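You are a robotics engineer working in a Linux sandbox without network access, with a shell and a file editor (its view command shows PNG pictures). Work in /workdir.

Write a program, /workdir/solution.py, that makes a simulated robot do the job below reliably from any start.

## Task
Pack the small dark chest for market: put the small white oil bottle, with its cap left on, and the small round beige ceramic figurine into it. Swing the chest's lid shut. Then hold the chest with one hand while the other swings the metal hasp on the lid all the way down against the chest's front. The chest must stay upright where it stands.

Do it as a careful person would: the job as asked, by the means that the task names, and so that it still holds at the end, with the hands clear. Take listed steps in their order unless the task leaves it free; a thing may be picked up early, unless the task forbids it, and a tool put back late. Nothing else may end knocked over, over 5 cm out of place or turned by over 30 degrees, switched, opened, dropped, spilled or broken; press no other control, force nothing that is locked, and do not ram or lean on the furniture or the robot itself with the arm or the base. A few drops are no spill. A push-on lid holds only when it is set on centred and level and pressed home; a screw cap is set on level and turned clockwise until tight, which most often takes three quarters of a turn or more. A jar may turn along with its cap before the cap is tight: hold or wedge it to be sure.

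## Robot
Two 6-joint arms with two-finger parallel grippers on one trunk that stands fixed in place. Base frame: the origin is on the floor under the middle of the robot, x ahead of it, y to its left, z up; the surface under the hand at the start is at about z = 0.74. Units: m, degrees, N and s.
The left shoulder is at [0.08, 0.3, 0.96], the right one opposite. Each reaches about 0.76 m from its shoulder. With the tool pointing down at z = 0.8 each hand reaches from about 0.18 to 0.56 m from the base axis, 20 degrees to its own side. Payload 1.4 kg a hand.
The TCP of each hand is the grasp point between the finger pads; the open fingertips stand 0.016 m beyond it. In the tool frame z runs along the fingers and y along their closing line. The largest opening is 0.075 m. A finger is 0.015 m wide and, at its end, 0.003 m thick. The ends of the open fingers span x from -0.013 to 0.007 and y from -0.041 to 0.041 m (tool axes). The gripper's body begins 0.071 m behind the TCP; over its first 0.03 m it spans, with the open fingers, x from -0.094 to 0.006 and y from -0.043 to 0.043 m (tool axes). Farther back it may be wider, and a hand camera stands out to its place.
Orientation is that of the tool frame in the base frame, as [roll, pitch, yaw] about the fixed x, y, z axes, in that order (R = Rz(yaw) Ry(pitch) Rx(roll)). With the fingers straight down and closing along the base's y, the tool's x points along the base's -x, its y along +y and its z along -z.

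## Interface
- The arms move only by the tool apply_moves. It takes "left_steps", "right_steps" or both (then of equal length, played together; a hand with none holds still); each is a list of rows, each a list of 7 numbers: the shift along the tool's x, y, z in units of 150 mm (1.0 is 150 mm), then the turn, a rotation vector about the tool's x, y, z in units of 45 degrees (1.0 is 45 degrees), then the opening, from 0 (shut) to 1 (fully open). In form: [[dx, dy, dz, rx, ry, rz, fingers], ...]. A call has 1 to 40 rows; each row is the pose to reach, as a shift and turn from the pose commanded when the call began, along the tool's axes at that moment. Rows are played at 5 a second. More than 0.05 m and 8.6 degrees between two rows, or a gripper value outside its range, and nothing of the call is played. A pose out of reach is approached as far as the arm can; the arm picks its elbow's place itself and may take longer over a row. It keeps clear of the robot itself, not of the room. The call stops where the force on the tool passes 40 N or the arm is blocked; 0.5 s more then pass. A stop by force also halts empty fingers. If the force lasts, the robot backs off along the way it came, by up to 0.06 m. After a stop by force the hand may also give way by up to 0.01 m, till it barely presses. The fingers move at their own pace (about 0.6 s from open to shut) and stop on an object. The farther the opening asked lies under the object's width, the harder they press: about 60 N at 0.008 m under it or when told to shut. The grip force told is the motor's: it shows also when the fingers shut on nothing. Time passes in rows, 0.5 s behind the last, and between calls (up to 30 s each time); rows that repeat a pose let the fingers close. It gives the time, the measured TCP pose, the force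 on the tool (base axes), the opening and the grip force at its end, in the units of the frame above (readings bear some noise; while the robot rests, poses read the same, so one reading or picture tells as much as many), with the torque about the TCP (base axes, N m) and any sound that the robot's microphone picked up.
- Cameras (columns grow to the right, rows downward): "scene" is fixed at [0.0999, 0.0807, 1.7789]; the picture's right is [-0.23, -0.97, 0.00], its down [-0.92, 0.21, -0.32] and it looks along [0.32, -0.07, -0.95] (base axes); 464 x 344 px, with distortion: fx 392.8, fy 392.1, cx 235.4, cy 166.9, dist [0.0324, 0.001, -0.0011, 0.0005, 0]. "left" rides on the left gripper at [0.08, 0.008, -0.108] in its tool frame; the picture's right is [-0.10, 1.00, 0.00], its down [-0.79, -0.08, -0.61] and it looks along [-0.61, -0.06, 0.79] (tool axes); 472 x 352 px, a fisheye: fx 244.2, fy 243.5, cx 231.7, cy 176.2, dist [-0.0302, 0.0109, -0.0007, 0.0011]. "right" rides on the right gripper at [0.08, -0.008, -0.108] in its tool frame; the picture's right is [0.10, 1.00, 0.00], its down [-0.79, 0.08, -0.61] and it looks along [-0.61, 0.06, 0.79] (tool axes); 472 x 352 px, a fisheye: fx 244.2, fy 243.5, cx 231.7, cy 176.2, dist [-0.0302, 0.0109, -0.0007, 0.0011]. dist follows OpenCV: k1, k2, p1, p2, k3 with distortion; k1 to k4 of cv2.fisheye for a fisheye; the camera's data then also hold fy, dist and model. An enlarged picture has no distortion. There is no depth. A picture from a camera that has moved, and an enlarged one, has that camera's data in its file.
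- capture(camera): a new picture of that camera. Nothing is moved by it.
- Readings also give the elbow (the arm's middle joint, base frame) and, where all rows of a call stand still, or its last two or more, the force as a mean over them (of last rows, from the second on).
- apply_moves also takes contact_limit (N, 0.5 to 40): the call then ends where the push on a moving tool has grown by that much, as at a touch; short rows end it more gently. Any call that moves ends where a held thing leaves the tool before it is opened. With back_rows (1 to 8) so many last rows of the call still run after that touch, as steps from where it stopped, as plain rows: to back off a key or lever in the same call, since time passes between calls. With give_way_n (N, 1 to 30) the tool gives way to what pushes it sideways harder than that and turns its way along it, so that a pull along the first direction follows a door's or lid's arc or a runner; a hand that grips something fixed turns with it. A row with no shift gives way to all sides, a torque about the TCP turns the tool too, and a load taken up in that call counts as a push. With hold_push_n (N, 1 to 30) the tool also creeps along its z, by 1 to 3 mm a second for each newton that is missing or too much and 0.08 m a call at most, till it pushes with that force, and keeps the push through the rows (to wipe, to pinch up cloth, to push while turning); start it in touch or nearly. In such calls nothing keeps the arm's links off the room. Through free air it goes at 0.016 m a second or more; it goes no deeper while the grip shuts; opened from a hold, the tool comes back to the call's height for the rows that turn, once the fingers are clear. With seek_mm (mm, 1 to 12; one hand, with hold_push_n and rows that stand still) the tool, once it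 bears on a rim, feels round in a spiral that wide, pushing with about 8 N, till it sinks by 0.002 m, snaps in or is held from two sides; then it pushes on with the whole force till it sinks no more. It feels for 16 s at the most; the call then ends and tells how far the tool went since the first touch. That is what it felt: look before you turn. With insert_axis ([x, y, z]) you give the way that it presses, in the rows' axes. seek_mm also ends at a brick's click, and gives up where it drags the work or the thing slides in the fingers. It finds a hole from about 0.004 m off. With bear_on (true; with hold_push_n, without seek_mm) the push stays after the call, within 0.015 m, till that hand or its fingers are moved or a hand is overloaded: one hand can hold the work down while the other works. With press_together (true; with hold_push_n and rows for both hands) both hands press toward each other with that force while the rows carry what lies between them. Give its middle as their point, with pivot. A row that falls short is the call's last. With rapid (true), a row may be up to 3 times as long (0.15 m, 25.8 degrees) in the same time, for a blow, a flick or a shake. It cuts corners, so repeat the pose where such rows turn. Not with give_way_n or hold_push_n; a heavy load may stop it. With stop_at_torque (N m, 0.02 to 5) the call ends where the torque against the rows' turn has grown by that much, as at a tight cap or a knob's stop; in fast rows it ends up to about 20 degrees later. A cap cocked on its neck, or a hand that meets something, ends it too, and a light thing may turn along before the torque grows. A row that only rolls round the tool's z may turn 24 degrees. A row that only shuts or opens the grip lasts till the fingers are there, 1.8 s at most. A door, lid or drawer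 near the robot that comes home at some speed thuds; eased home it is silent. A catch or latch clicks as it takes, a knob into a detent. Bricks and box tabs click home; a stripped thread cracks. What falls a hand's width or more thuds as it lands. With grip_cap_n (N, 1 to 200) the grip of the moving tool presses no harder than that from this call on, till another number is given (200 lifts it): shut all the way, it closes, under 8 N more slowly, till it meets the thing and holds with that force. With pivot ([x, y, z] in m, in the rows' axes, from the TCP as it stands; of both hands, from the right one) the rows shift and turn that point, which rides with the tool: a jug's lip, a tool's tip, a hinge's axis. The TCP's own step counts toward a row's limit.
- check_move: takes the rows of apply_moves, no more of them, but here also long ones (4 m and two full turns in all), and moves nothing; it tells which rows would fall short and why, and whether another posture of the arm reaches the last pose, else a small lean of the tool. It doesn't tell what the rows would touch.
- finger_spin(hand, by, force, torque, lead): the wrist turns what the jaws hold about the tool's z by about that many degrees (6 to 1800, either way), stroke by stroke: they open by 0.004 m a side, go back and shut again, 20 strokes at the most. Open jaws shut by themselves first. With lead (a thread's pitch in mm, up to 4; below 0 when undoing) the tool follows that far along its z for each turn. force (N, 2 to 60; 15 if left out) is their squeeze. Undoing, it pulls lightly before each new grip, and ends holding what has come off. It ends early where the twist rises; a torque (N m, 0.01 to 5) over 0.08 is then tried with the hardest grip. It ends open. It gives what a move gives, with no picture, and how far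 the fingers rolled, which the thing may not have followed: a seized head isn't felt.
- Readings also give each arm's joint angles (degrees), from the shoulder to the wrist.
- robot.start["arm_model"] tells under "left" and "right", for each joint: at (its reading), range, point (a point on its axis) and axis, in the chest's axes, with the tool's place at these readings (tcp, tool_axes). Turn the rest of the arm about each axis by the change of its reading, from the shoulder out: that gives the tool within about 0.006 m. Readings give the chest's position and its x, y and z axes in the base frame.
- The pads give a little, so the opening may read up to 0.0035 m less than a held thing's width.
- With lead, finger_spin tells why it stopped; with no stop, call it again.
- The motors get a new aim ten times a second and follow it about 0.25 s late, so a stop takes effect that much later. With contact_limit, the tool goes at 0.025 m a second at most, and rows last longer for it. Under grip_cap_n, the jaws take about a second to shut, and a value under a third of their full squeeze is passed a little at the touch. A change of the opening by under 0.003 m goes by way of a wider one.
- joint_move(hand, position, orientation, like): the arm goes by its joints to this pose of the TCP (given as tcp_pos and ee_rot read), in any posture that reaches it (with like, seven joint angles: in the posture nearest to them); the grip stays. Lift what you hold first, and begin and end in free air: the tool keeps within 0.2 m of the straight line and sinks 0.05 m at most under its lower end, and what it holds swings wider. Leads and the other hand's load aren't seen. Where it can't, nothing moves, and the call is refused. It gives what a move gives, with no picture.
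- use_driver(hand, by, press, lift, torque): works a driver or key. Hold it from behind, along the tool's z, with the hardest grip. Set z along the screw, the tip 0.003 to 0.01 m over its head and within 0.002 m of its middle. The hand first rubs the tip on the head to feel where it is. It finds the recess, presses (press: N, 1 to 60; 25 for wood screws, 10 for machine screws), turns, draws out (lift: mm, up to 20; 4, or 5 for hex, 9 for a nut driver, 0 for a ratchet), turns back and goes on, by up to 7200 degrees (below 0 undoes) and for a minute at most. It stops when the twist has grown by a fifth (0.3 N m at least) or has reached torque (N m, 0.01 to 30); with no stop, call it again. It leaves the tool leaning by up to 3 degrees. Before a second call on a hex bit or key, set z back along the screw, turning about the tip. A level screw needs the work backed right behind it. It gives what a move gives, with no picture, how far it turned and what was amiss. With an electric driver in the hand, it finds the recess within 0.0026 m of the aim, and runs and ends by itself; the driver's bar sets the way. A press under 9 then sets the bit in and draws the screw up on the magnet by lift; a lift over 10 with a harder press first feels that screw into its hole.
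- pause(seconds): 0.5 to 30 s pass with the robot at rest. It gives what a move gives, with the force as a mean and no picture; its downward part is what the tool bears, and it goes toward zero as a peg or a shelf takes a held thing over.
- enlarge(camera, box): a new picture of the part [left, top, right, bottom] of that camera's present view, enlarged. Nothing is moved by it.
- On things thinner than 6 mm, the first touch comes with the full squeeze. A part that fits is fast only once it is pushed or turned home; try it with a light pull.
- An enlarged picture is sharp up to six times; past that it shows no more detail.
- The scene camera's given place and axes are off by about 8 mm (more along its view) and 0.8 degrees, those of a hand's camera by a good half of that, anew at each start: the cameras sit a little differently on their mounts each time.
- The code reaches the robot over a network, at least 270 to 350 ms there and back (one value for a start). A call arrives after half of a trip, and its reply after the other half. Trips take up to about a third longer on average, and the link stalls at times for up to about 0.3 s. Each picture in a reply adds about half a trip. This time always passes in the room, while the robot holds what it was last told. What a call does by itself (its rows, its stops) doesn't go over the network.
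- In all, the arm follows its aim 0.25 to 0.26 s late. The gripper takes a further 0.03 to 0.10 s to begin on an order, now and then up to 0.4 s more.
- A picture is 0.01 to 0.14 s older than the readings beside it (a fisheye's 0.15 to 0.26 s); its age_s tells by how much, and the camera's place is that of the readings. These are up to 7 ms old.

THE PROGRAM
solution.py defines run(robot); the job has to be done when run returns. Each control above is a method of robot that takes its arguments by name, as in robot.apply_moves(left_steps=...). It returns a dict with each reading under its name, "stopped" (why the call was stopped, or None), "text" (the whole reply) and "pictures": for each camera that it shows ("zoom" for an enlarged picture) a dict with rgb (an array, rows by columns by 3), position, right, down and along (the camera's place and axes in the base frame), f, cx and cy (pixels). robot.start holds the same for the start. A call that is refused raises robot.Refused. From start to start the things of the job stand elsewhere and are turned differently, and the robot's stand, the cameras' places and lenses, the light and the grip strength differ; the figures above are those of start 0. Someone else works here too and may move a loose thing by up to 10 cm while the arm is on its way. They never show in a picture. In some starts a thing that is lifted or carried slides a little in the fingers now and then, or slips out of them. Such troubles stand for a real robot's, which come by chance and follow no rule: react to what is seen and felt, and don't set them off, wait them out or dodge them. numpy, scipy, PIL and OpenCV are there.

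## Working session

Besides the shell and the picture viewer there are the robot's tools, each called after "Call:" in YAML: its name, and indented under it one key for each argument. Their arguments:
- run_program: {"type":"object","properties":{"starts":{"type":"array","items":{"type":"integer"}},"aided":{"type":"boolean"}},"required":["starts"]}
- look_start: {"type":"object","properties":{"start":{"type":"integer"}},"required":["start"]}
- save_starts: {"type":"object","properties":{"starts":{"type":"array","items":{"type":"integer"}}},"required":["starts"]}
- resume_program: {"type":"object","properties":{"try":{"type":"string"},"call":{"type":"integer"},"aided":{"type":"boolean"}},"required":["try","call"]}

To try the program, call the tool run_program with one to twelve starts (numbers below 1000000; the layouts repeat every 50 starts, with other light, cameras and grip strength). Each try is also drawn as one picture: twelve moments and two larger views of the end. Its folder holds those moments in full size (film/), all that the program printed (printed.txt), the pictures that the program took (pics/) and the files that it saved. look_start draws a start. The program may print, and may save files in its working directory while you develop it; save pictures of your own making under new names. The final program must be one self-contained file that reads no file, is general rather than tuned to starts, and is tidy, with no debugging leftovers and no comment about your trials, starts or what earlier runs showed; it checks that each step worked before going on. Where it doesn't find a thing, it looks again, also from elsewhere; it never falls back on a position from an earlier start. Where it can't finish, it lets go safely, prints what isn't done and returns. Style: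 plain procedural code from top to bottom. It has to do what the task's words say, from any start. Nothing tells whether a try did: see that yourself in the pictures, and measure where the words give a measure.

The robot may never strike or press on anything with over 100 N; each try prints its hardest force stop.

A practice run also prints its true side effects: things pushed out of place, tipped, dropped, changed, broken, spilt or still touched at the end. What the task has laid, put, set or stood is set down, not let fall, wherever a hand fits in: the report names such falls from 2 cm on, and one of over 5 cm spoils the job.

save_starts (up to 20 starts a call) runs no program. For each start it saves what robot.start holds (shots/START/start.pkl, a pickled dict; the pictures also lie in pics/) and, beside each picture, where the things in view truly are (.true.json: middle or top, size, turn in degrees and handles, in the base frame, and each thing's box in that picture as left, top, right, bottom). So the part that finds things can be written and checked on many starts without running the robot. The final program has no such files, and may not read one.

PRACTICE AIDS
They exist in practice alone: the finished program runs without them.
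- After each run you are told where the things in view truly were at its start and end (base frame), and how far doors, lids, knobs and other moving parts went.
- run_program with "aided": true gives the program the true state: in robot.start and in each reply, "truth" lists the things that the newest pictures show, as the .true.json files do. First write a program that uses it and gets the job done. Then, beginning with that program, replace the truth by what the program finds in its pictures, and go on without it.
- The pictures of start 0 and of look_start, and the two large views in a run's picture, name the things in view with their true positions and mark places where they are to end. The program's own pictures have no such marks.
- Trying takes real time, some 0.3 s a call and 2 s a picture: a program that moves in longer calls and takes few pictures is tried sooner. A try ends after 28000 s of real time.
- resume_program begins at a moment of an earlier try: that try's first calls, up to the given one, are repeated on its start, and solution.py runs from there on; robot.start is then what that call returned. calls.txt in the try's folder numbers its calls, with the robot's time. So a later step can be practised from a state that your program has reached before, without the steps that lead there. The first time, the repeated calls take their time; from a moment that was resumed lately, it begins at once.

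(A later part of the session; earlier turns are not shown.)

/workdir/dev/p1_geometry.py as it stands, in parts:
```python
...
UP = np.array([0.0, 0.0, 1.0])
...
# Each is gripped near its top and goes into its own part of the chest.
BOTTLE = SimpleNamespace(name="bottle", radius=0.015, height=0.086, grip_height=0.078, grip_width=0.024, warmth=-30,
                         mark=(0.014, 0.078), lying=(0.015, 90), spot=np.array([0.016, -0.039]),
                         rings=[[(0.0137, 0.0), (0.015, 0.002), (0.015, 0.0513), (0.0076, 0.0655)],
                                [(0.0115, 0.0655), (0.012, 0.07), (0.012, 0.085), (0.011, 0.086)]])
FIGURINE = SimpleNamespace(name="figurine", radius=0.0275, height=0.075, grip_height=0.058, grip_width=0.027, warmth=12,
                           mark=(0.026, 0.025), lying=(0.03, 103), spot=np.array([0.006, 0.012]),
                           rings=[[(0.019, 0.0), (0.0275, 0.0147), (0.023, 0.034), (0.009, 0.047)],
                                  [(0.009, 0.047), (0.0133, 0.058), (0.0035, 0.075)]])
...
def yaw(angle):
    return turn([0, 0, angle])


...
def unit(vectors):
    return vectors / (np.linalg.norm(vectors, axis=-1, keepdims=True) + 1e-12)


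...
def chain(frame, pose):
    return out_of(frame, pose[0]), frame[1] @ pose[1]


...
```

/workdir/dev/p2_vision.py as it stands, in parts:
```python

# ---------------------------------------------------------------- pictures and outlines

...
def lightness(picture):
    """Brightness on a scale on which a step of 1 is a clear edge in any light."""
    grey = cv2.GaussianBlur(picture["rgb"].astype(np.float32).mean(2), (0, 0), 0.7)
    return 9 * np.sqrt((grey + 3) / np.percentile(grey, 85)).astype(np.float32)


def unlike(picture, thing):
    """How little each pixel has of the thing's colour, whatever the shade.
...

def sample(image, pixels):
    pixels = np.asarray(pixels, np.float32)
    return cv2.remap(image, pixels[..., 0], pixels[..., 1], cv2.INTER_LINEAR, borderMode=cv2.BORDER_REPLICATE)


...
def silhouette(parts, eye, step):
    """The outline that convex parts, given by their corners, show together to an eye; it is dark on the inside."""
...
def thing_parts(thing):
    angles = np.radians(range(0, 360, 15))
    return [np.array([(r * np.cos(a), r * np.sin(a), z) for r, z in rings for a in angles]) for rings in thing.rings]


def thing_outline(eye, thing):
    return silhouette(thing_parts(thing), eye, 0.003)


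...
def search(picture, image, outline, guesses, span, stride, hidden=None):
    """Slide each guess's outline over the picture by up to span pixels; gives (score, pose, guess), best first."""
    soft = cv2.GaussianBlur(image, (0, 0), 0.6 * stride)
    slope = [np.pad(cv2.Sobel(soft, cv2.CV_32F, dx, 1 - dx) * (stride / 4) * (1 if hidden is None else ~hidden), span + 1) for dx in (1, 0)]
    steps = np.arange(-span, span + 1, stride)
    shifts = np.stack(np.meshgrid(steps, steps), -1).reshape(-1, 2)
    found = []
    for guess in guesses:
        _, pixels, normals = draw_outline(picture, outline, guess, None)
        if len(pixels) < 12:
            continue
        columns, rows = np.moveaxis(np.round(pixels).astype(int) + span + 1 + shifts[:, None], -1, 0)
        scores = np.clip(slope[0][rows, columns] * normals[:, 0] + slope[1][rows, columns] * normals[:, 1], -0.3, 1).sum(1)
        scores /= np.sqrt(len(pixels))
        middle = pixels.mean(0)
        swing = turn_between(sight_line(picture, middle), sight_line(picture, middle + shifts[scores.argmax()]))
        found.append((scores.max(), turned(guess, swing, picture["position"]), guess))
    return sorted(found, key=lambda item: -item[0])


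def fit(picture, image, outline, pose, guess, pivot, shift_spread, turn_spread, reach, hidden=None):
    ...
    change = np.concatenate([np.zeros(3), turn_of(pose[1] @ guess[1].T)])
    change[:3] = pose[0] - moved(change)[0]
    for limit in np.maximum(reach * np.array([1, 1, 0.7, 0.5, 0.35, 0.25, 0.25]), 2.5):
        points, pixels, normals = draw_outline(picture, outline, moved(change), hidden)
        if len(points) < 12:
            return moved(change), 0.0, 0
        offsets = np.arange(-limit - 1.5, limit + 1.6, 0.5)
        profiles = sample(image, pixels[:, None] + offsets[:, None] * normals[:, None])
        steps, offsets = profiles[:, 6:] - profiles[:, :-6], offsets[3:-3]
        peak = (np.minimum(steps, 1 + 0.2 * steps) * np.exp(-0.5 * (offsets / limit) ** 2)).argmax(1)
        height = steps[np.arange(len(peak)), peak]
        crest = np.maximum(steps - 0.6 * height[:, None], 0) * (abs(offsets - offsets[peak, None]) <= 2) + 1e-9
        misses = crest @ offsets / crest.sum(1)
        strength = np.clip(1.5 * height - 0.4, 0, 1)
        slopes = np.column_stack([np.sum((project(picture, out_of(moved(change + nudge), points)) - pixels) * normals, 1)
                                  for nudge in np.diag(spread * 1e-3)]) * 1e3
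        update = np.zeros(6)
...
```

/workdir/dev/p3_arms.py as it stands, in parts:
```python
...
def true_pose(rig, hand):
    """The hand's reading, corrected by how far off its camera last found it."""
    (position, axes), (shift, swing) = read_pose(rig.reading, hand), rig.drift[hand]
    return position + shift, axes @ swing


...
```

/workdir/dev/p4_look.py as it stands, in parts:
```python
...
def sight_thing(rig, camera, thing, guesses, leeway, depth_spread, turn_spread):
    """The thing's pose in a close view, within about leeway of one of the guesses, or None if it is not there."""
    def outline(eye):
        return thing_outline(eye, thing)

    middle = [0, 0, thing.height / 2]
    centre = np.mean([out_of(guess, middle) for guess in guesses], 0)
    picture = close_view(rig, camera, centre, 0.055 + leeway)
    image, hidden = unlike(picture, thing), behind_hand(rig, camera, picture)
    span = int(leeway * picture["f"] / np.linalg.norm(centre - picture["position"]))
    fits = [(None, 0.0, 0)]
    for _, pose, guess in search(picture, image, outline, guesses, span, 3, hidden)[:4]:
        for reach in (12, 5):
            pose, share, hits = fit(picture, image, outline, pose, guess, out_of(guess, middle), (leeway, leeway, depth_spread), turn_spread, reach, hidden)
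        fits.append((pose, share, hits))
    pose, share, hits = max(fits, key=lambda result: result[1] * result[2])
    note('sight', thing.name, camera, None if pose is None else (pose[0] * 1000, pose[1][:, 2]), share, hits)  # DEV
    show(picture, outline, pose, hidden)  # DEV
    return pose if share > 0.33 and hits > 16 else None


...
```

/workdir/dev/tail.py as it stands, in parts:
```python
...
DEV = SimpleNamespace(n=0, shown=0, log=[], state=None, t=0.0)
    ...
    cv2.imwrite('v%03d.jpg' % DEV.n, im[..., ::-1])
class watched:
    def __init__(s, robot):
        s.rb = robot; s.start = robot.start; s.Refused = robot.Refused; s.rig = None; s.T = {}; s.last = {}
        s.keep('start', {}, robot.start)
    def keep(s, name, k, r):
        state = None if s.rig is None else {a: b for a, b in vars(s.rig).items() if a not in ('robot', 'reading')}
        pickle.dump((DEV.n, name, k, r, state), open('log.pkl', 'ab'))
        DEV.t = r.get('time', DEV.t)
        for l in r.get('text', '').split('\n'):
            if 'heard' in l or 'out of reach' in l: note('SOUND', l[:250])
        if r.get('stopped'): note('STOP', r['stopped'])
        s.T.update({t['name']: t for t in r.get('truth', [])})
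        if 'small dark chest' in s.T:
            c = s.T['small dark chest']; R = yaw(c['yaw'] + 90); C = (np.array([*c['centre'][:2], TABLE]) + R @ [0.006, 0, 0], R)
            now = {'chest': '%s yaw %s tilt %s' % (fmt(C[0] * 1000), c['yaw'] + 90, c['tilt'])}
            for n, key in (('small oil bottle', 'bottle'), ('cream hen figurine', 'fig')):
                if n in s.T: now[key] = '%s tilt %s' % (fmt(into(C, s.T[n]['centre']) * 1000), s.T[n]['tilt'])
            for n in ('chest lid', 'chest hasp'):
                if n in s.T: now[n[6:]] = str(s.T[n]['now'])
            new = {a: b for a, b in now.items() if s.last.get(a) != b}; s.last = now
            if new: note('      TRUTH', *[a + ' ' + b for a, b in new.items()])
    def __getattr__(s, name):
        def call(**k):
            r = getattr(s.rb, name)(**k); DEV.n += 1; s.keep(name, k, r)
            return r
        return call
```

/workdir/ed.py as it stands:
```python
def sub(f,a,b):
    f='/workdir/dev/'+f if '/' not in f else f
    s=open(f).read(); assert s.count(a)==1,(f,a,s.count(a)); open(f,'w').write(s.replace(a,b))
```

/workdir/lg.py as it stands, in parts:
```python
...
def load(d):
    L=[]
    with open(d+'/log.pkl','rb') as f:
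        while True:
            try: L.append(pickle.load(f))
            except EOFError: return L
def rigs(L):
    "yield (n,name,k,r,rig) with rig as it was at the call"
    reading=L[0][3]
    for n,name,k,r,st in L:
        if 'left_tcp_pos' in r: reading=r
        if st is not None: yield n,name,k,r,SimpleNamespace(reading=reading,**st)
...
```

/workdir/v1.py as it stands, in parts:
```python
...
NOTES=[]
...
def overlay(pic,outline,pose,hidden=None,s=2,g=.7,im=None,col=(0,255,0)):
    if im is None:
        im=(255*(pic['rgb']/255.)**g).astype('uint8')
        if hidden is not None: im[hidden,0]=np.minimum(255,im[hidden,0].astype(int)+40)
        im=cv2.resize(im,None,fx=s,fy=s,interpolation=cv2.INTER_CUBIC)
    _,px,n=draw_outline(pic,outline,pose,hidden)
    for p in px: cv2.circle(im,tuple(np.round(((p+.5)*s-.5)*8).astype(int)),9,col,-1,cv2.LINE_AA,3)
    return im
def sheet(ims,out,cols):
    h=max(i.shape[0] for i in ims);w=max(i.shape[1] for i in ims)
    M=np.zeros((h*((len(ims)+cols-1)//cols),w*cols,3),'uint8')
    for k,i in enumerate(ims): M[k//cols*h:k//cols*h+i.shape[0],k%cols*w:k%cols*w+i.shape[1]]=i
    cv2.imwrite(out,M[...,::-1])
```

View /tmp/m.png

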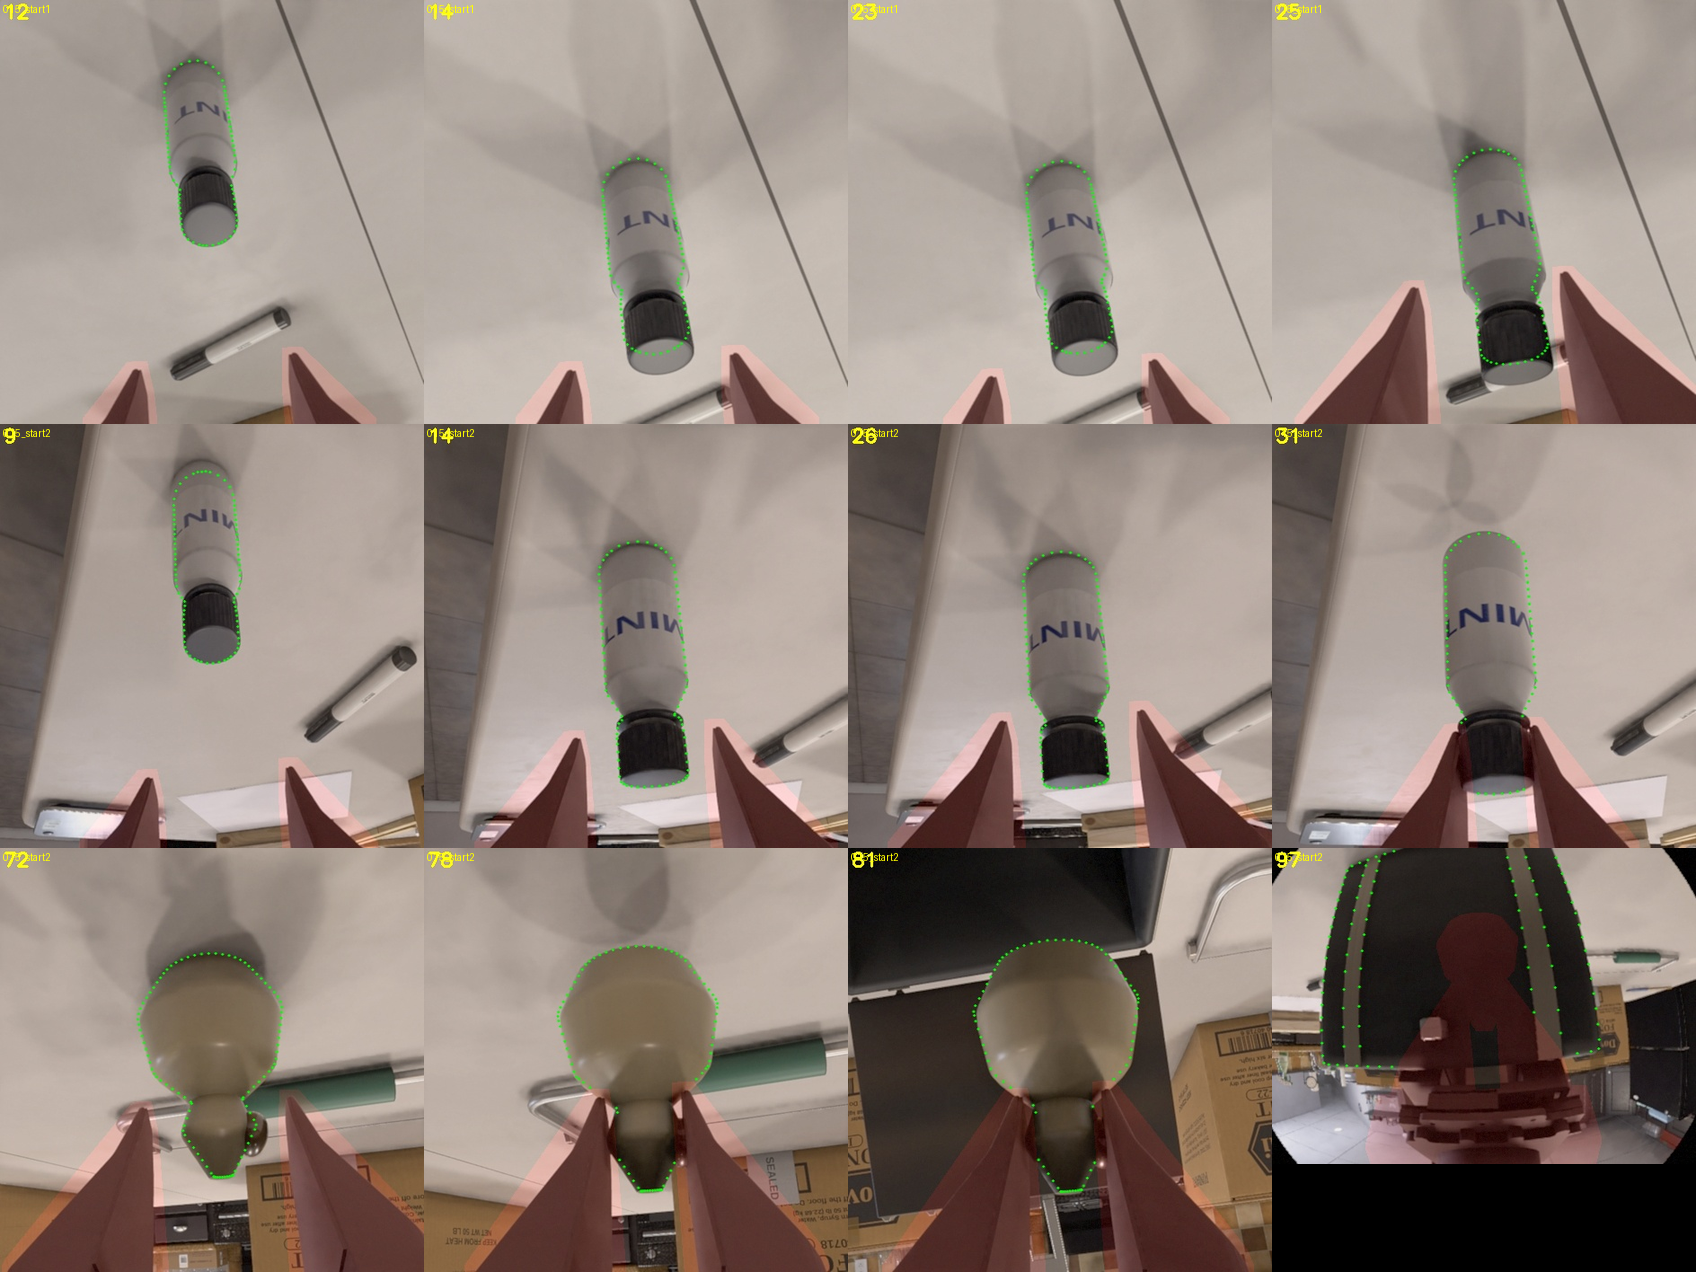

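```bash
cd /workdir; python3 - <<'EOF'
from lg import *
ims=[]
for d,ns in (('015_start1',(12,25)),('015_start2',(9,31)),('015_start3',(10,21)),('012_start0',(15,25))):
    L=load('runs/'+d)
    for n in ns:
        p=L[n][3]['pictures']['zoom']; u=unlike(p,BOTTLE); l=lightness(p)
        c=np.log(cv2.GaussianBlur(p['rgb'].astype('float32'),(0,0),.8)+10); ch=-30*(c[...,2]-(c[...,0]+c[...,1])/2)
        def g(a,k): return np.repeat(np.clip(150+k*(a-np.median(a)),0,255).astype('uint8')[...,None],3,2)
        w=u.shape[1]; sl=slice(w//2-90,w//2+90)
        ims.append(np.hstack([g(ch,50)[:,sl],g(l,40)[:,sl]]))
sheet(ims,'/tmp/m.png',4); print(p['rgb'].shape,p['f'])
EOF
```

```text
(472, 472, 3) 512.7
```

View /tmp/m.png

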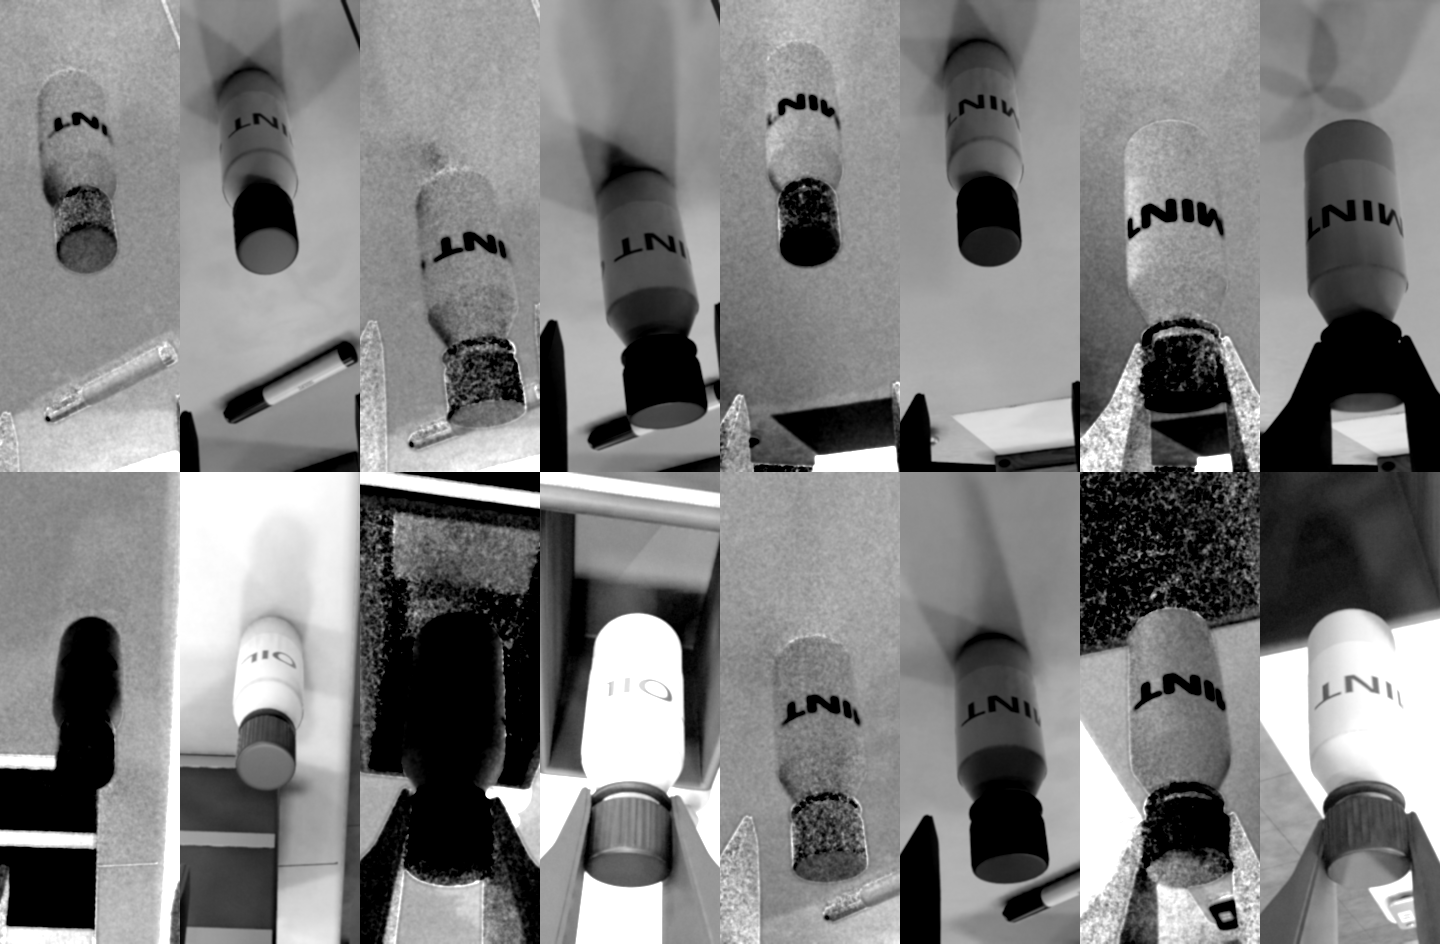

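```bash
cd /workdir; python3 - <<'EOF'
from ed import sub
sub('p2_vision.py','''def sample(image, pixels):
    pixels = np.asarray(pixels, np.float32)
    return cv2.remap(image, pixels[..., 0], pixels[..., 1], cv2.INTER_LINEAR, borderMode=cv2.BORDER_REPLICATE)
''','''def contrasts(picture, thing):
    """Layers of which at least one rises across the thing's outline: it may be darker or lighter than what is behind it."""
    shade = thing.shade * lightness(picture)
    return np.dstack([unlike(picture, thing), shade, -shade])


def sample(image, pixels):
    pixels = np.asarray(pixels, np.float32)
    return np.atleast_3d(cv2.remap(image, pixels[..., 0], pixels[..., 1], cv2.INTER_LINEAR, borderMode=cv2.BORDER_REPLICATE))
''')
sub('p2_vision.py','''    return silhouette(thing_parts(thing), eye, 0.003)
''','''    """The thing's silhouette and the near halves of its creases."""
    spokes = np.array([yaw(angle)[:, 0] for angle in range(0, 360, 15)])
    rows = [(radius * spoke + z * UP, np.cross(UP, spoke), bright * UP) for radius, z, bright in thing.creases
            for spoke in spokes if unit(eye - radius * spoke - z * UP) @ spoke > 0.2]
    return np.array([*silhouette(thing_parts(thing), eye, 0.003), *rows])
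''')
sub('p2_vision.py','''        steps, offsets = profiles[:, 6:] - profiles[:, :-6], offsets[3:-3]''','''        steps, offsets = (profiles[:, 6:] - profiles[:, :-6]).max(2), offsets[3:-3]''')
sub('p2_vision.py','''    slope = [np.pad(cv2.Sobel(soft, cv2.CV_32F, dx, 1 - dx) * (stride / 4) * (1 if hidden is None else ~hidden), span + 1) for dx in (1, 0)]
''','''    slope = np.stack([np.atleast_3d(cv2.Sobel(soft, cv2.CV_32F, dx, 1 - dx)) * stride / 4 for dx in (1, 0)], -1)
    if hidden is not None:
        slope[hidden] = 0
    slope = np.pad(slope, [(span + 1, span + 1)] * 2 + [(0, 0)] * 2)
''')
sub('p2_vision.py','''        scores = np.clip(slope[0][rows, columns] * normals[:, 0] + slope[1][rows, columns] * normals[:, 1], -0.3, 1).sum(1)
        scores /= np.sqrt(len(pixels))
''','''        scores = np.clip(np.einsum("splk,pk->spl", slope[rows, columns], normals).max(2), -0.3, 1).sum(1) / np.sqrt(len(pixels))
''')
sub('p1_geometry.py','''warmth=-30,
                         mark''','''warmth=-30,
                         shade=2.0, creases=[(0.0115, 0.0655, -1), (0.0118, 0.0855, 1)],
                         mark''')
sub('p1_geometry.py','''warmth=12,
''','''warmth=12,
                           shade=0.7, creases=[],
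''')
sub('p4_look.py','image, hidden = unlike(picture, thing), behind_hand','image, hidden = contrasts(picture, thing), behind_hand')
sub('tail.py',"class watched:","""_sight_thing = sight_thing
def sight_thing(rig, *a):
    pickle.dump((DEV.n + 1, a), open('sights.pkl', 'ab'))
    return _sight_thing(rig, *a)
class watched:""")
EOF
cat > t15.py <<'EOF'
from lg import *
import re,v1
class Fake:
    def __init__(s,r,start): s.r=r; s.start=start
    def capture(s,**k): return s.r
    enlarge=capture
def cases(d):
    L=load(d); N={}
    for l in open(d+'/notes.txt'):
        m=re.match(r'(\d+) t\d+ sight (bottle|figurine) (\w+) \(\[(.*?)\] \[(.*?)\]\) (\S+)',l)
        if m: N[int(m[1])]=(m[2],m[3],np.array(m[4].split(),float)/1000,np.array(m[5].split(),float),float(m[6]))
    for n,name,k,r,rig in rigs(L):
        if n in N:
            nm,cam,p,z,sh=N[n]; rig.robot=Fake(r,L[0][3]); th=BOTTLE if nm=='bottle' else FIGURINE
            if rig.load: G=chain(true_pose(rig,cam),rig.load.pose)
            else: G=(p,np.eye(3))
            yield n,rig,cam,th,G,(p,z,sh)
if __name__=='__main__':
  ims=[]
  for d in sys.argv[2:]:
    for n,rig,cam,th,G,(p,z,sh) in cases(d):
        if th.name!=sys.argv[1]: continue
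        v1.show=lambda p,o,pose,h: ims.append(overlay(p,o,pose,None,s=1)[:,p['rgb'].shape[1]//2-110:][:,:220]) if cam!='scene' else None
        t=time.time(); P=sight_thing(rig,cam,th,[G],0.015,0.008,3); a=NOTES[-1]
        top=lambda p,z:((p+th.grip_height*z)*1000).round(1)
        print(d[-10:],n,cam,'held' if rig.load else '',top(p,z),z[:2],sh,'->',top(a[3][0]/1000,a[3][1]),a[3][1][:2].round(3),'%.2f %.1fs'%(a[4],time.time()-t))
  sheet(ims[:24],'/tmp/m.png',8)
EOF
python3 t15.py bottle runs/012_start0 runs/015_start*
```

```text
012_start0 6 scene  [ 415.8 -112.   819.7] [0.013 0.008] 0.517 -> [ 416.  -112.   820.4] [0.024 0.   ] 0.78 0.4s
012_start0 9 left  [ 428.1 -113.8  812.2] [ 0.086 -0.008] 0.495 -> [ 426.7 -112.6  815.1] [ 0.079 -0.001] 0.67 0.4s
012_start0 11 left  [ 432.7 -113.7  813.9] [ 0.097 -0.016] 0.491 -> [ 430.5 -112.   816.4] [ 0.078 -0.004] 0.71 0.4s
012_start0 15 left  [ 435.6 -115.9  815.4] [ 0.122 -0.035] 0.462 -> [ 431.2 -112.5  818.1] [ 0.071 -0.002] 0.76 0.4s
012_start0 22 left held [ 430.  -110.7  836. ] [0.062 0.005] 0.394 -> [ 430.1 -111.6  836.3] [ 0.067 -0.02 ] 0.66 0.5s
012_start0 25 left held [407.4  46.2 985.4] [-0.112 -0.029] 0.481 -> [408.4  52.5 987.9] [-0.077  0.067] 0.77 0.4s
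015_start1 9 scene  [477.5 -56.4 816.6] [-0.001  0.003] 0.45 -> [479.6 -57.8 812.2] [ 0.026 -0.01 ] 0.65 0.3s
015_start1 12 left  [479.7 -62.1 819.7] [0.091 0.012] 0.449 -> [477.6 -60.7 823. ] [0.085 0.013] 0.65 0.4s
015_start1 14 left  [479.1 -62.9 812.4] [0.014 0.051] 0.271 -> [479.2 -61.8 822.9] [0.089 0.012] 0.70 0.4s
015_start1 18 scene  [478.  -56.7 815.3] [0.004 0.005] 0.51 -> [480.1 -58.2 810.8] [ 0.03  -0.014] 0.68 0.3s
015_start1 21 left  [479.5 -62.4 819.6] [0.097 0.019] 0.549 -> [477.5 -61.1 823. ] [0.088 0.019] 0.63 0.4s
015_start1 23 left  [478.4 -63.1 811.7] [0.007 0.059] 0.343 -> [478.7 -62.1 823.2] [0.092 0.015] 0.72 0.4s
015_start1 25 left  [488.4 -62.1 812.5] [0.058 0.037] 0.229 -> [482.1 -58.7 823.7] [0.05  0.034] 0.65 0.3s
015_start2 6 scene  [ 366.6 -236.9  808.7] [-0.003  0.013] 0.547 -> [ 366.2 -235.6  816.5] [-0.006  0.024] 0.87 0.2s
015_start2 9 left  [ 365.7 -241.9  815.3] [ 0.015 -0.008] 0.478 -> [ 362.3 -235.2  821.3] [ 0.04  -0.025] 0.63 0.4s
015_start2 12 left  [ 367.2 -243.1  818.9] [ 0.026 -0.023] 0.427 -> [ 364.4 -237.2  822.1] [ 0.029 -0.013] 0.63 0.5s
015_start2 14 left  [ 366.8 -236.7  821.3] [ 0.046 -0.051] 0.319 -> [ 365.6 -233.7  822. ] [ 0.029 -0.013] 0.62 0.4s
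015_start2 18 scene  [ 365.8 -234.3  821.8] [0.003 0.004] 0.521 -> [ 365.7 -233.8  825.8] [-0.007  0.028] 0.88 0.3s
015_start2 21 left  [ 365.  -239.9  816.3] [ 0.041 -0.057] 0.447 -> [ 363.  -235.3  820.5] [ 0.027 -0.028] 0.64 0.4s
015_start2 23 left  [ 364.6 -240.5  818.3] [ 0.04  -0.064] 0.359 -> [ 363.  -236.5  820.2] [ 0.029 -0.027] 0.59 0.4s
015_start2 26 left  [ 365.3 -238.8  820.8] [ 0.047 -0.054] 0.332 -> [ 364.1 -236.   821.4] [ 0.021 -0.018] 0.70 0.5s
015_start2 31 left held [ 364.3 -235.9  842.2] [ 0.014 -0.028] 0.31 -> [ 363.1 -233.7  842.8] [ 0.017 -0.012] 0.69 0.5s
015_start2 34 left held [402.3 -99.3 991.6] [0.028 0.085] 0.503 -> [403.2 -97.1 991.9] [0.05  0.084] 0.82 0.5s
015_start3 6 scene  [299.5 450.9 745.8] [ 0.949 -0.315] 0.301 -> [236.5 472.2 824.1] [-0.011  0.01 ] 0.28 0.3s
015_start3 7 scene  [ 354.8 -121.2  815.2] [ 0.014 -0.009] 0.613 -> [ 354.6 -120.8  817. ] [ 0.027 -0.022] 0.72 0.3s
015_start3 10 right  [ 356.5 -117.   814.6] [-0.009  0.029] 0.706 -> [ 356.  -118.7  815.3] [-0.011  0.011] 0.69 0.3s
015_start3 12 right  [ 356.3 -119.4  816.7] [-0.009  0.027] 0.649 -> [ 355.9 -122.6  818.3] [-0.006 -0.005] 0.73 0.4s
015_start3 14 right  [ 355.3 -118.4  817. ] [-0.008  0.03 ] 0.592 -> [ 354.6 -122.5  818.8] [-0.007 -0.012] 0.72 0.4s
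015_start3 18 right held [ 352.9 -121.4  846. ] [ 0.017 -0.027] 0.69 -> [ 352.5 -122.1  847.6] [ 0.018 -0.02 ] 0.81 0.3s
015_start3 21 right held [420.5 -31.8 989.1] [-0.048  0.033] 0.248 -> [421.8 -27.4 987.4] [-0.019  0.123] 0.41 0.3s
015_start4 6 scene  [ 375.  -202.9  820. ] [ 0.015 -0.   ] 0.434 -> [ 375.6 -203.4  819.5] [-0.014  0.042] 0.69 0.3s
015_start4 9 left  [ 382.4 -206.5  812.9] [ 0.036 -0.05 ] 0.533 -> [ 380.7 -203.4  816.2] [ 0.032 -0.032] 0.64 0.3s
015_start4 11 left  [ 383.4 -208.5  814.6] [ 0.056 -0.086] 0.455 -> [ 381.5 -204.8  816.5] [ 0.025 -0.019] 0.63 0.4s
015_start4 14 left  [ 383.3 -207.1  817.3] [ 0.048 -0.071] 0.338 -> [ 381.2 -203.1  818.3] [ 0.021 -0.022] 0.80 0.3s
015_start4 20 left held [ 380.4 -205.2  836.1] [ 0.027 -0.076] 0.246 -> [ 378.6 -200.5  837.4] [ 0.017 -0.024] 0.79 0.4s
015_start4 23 left held [413.6 -72.3 985.7] [0.006 0.089] 0.607 -> [413.5 -71.2 985.9] [0.011 0.089] 0.81 0.5s
```

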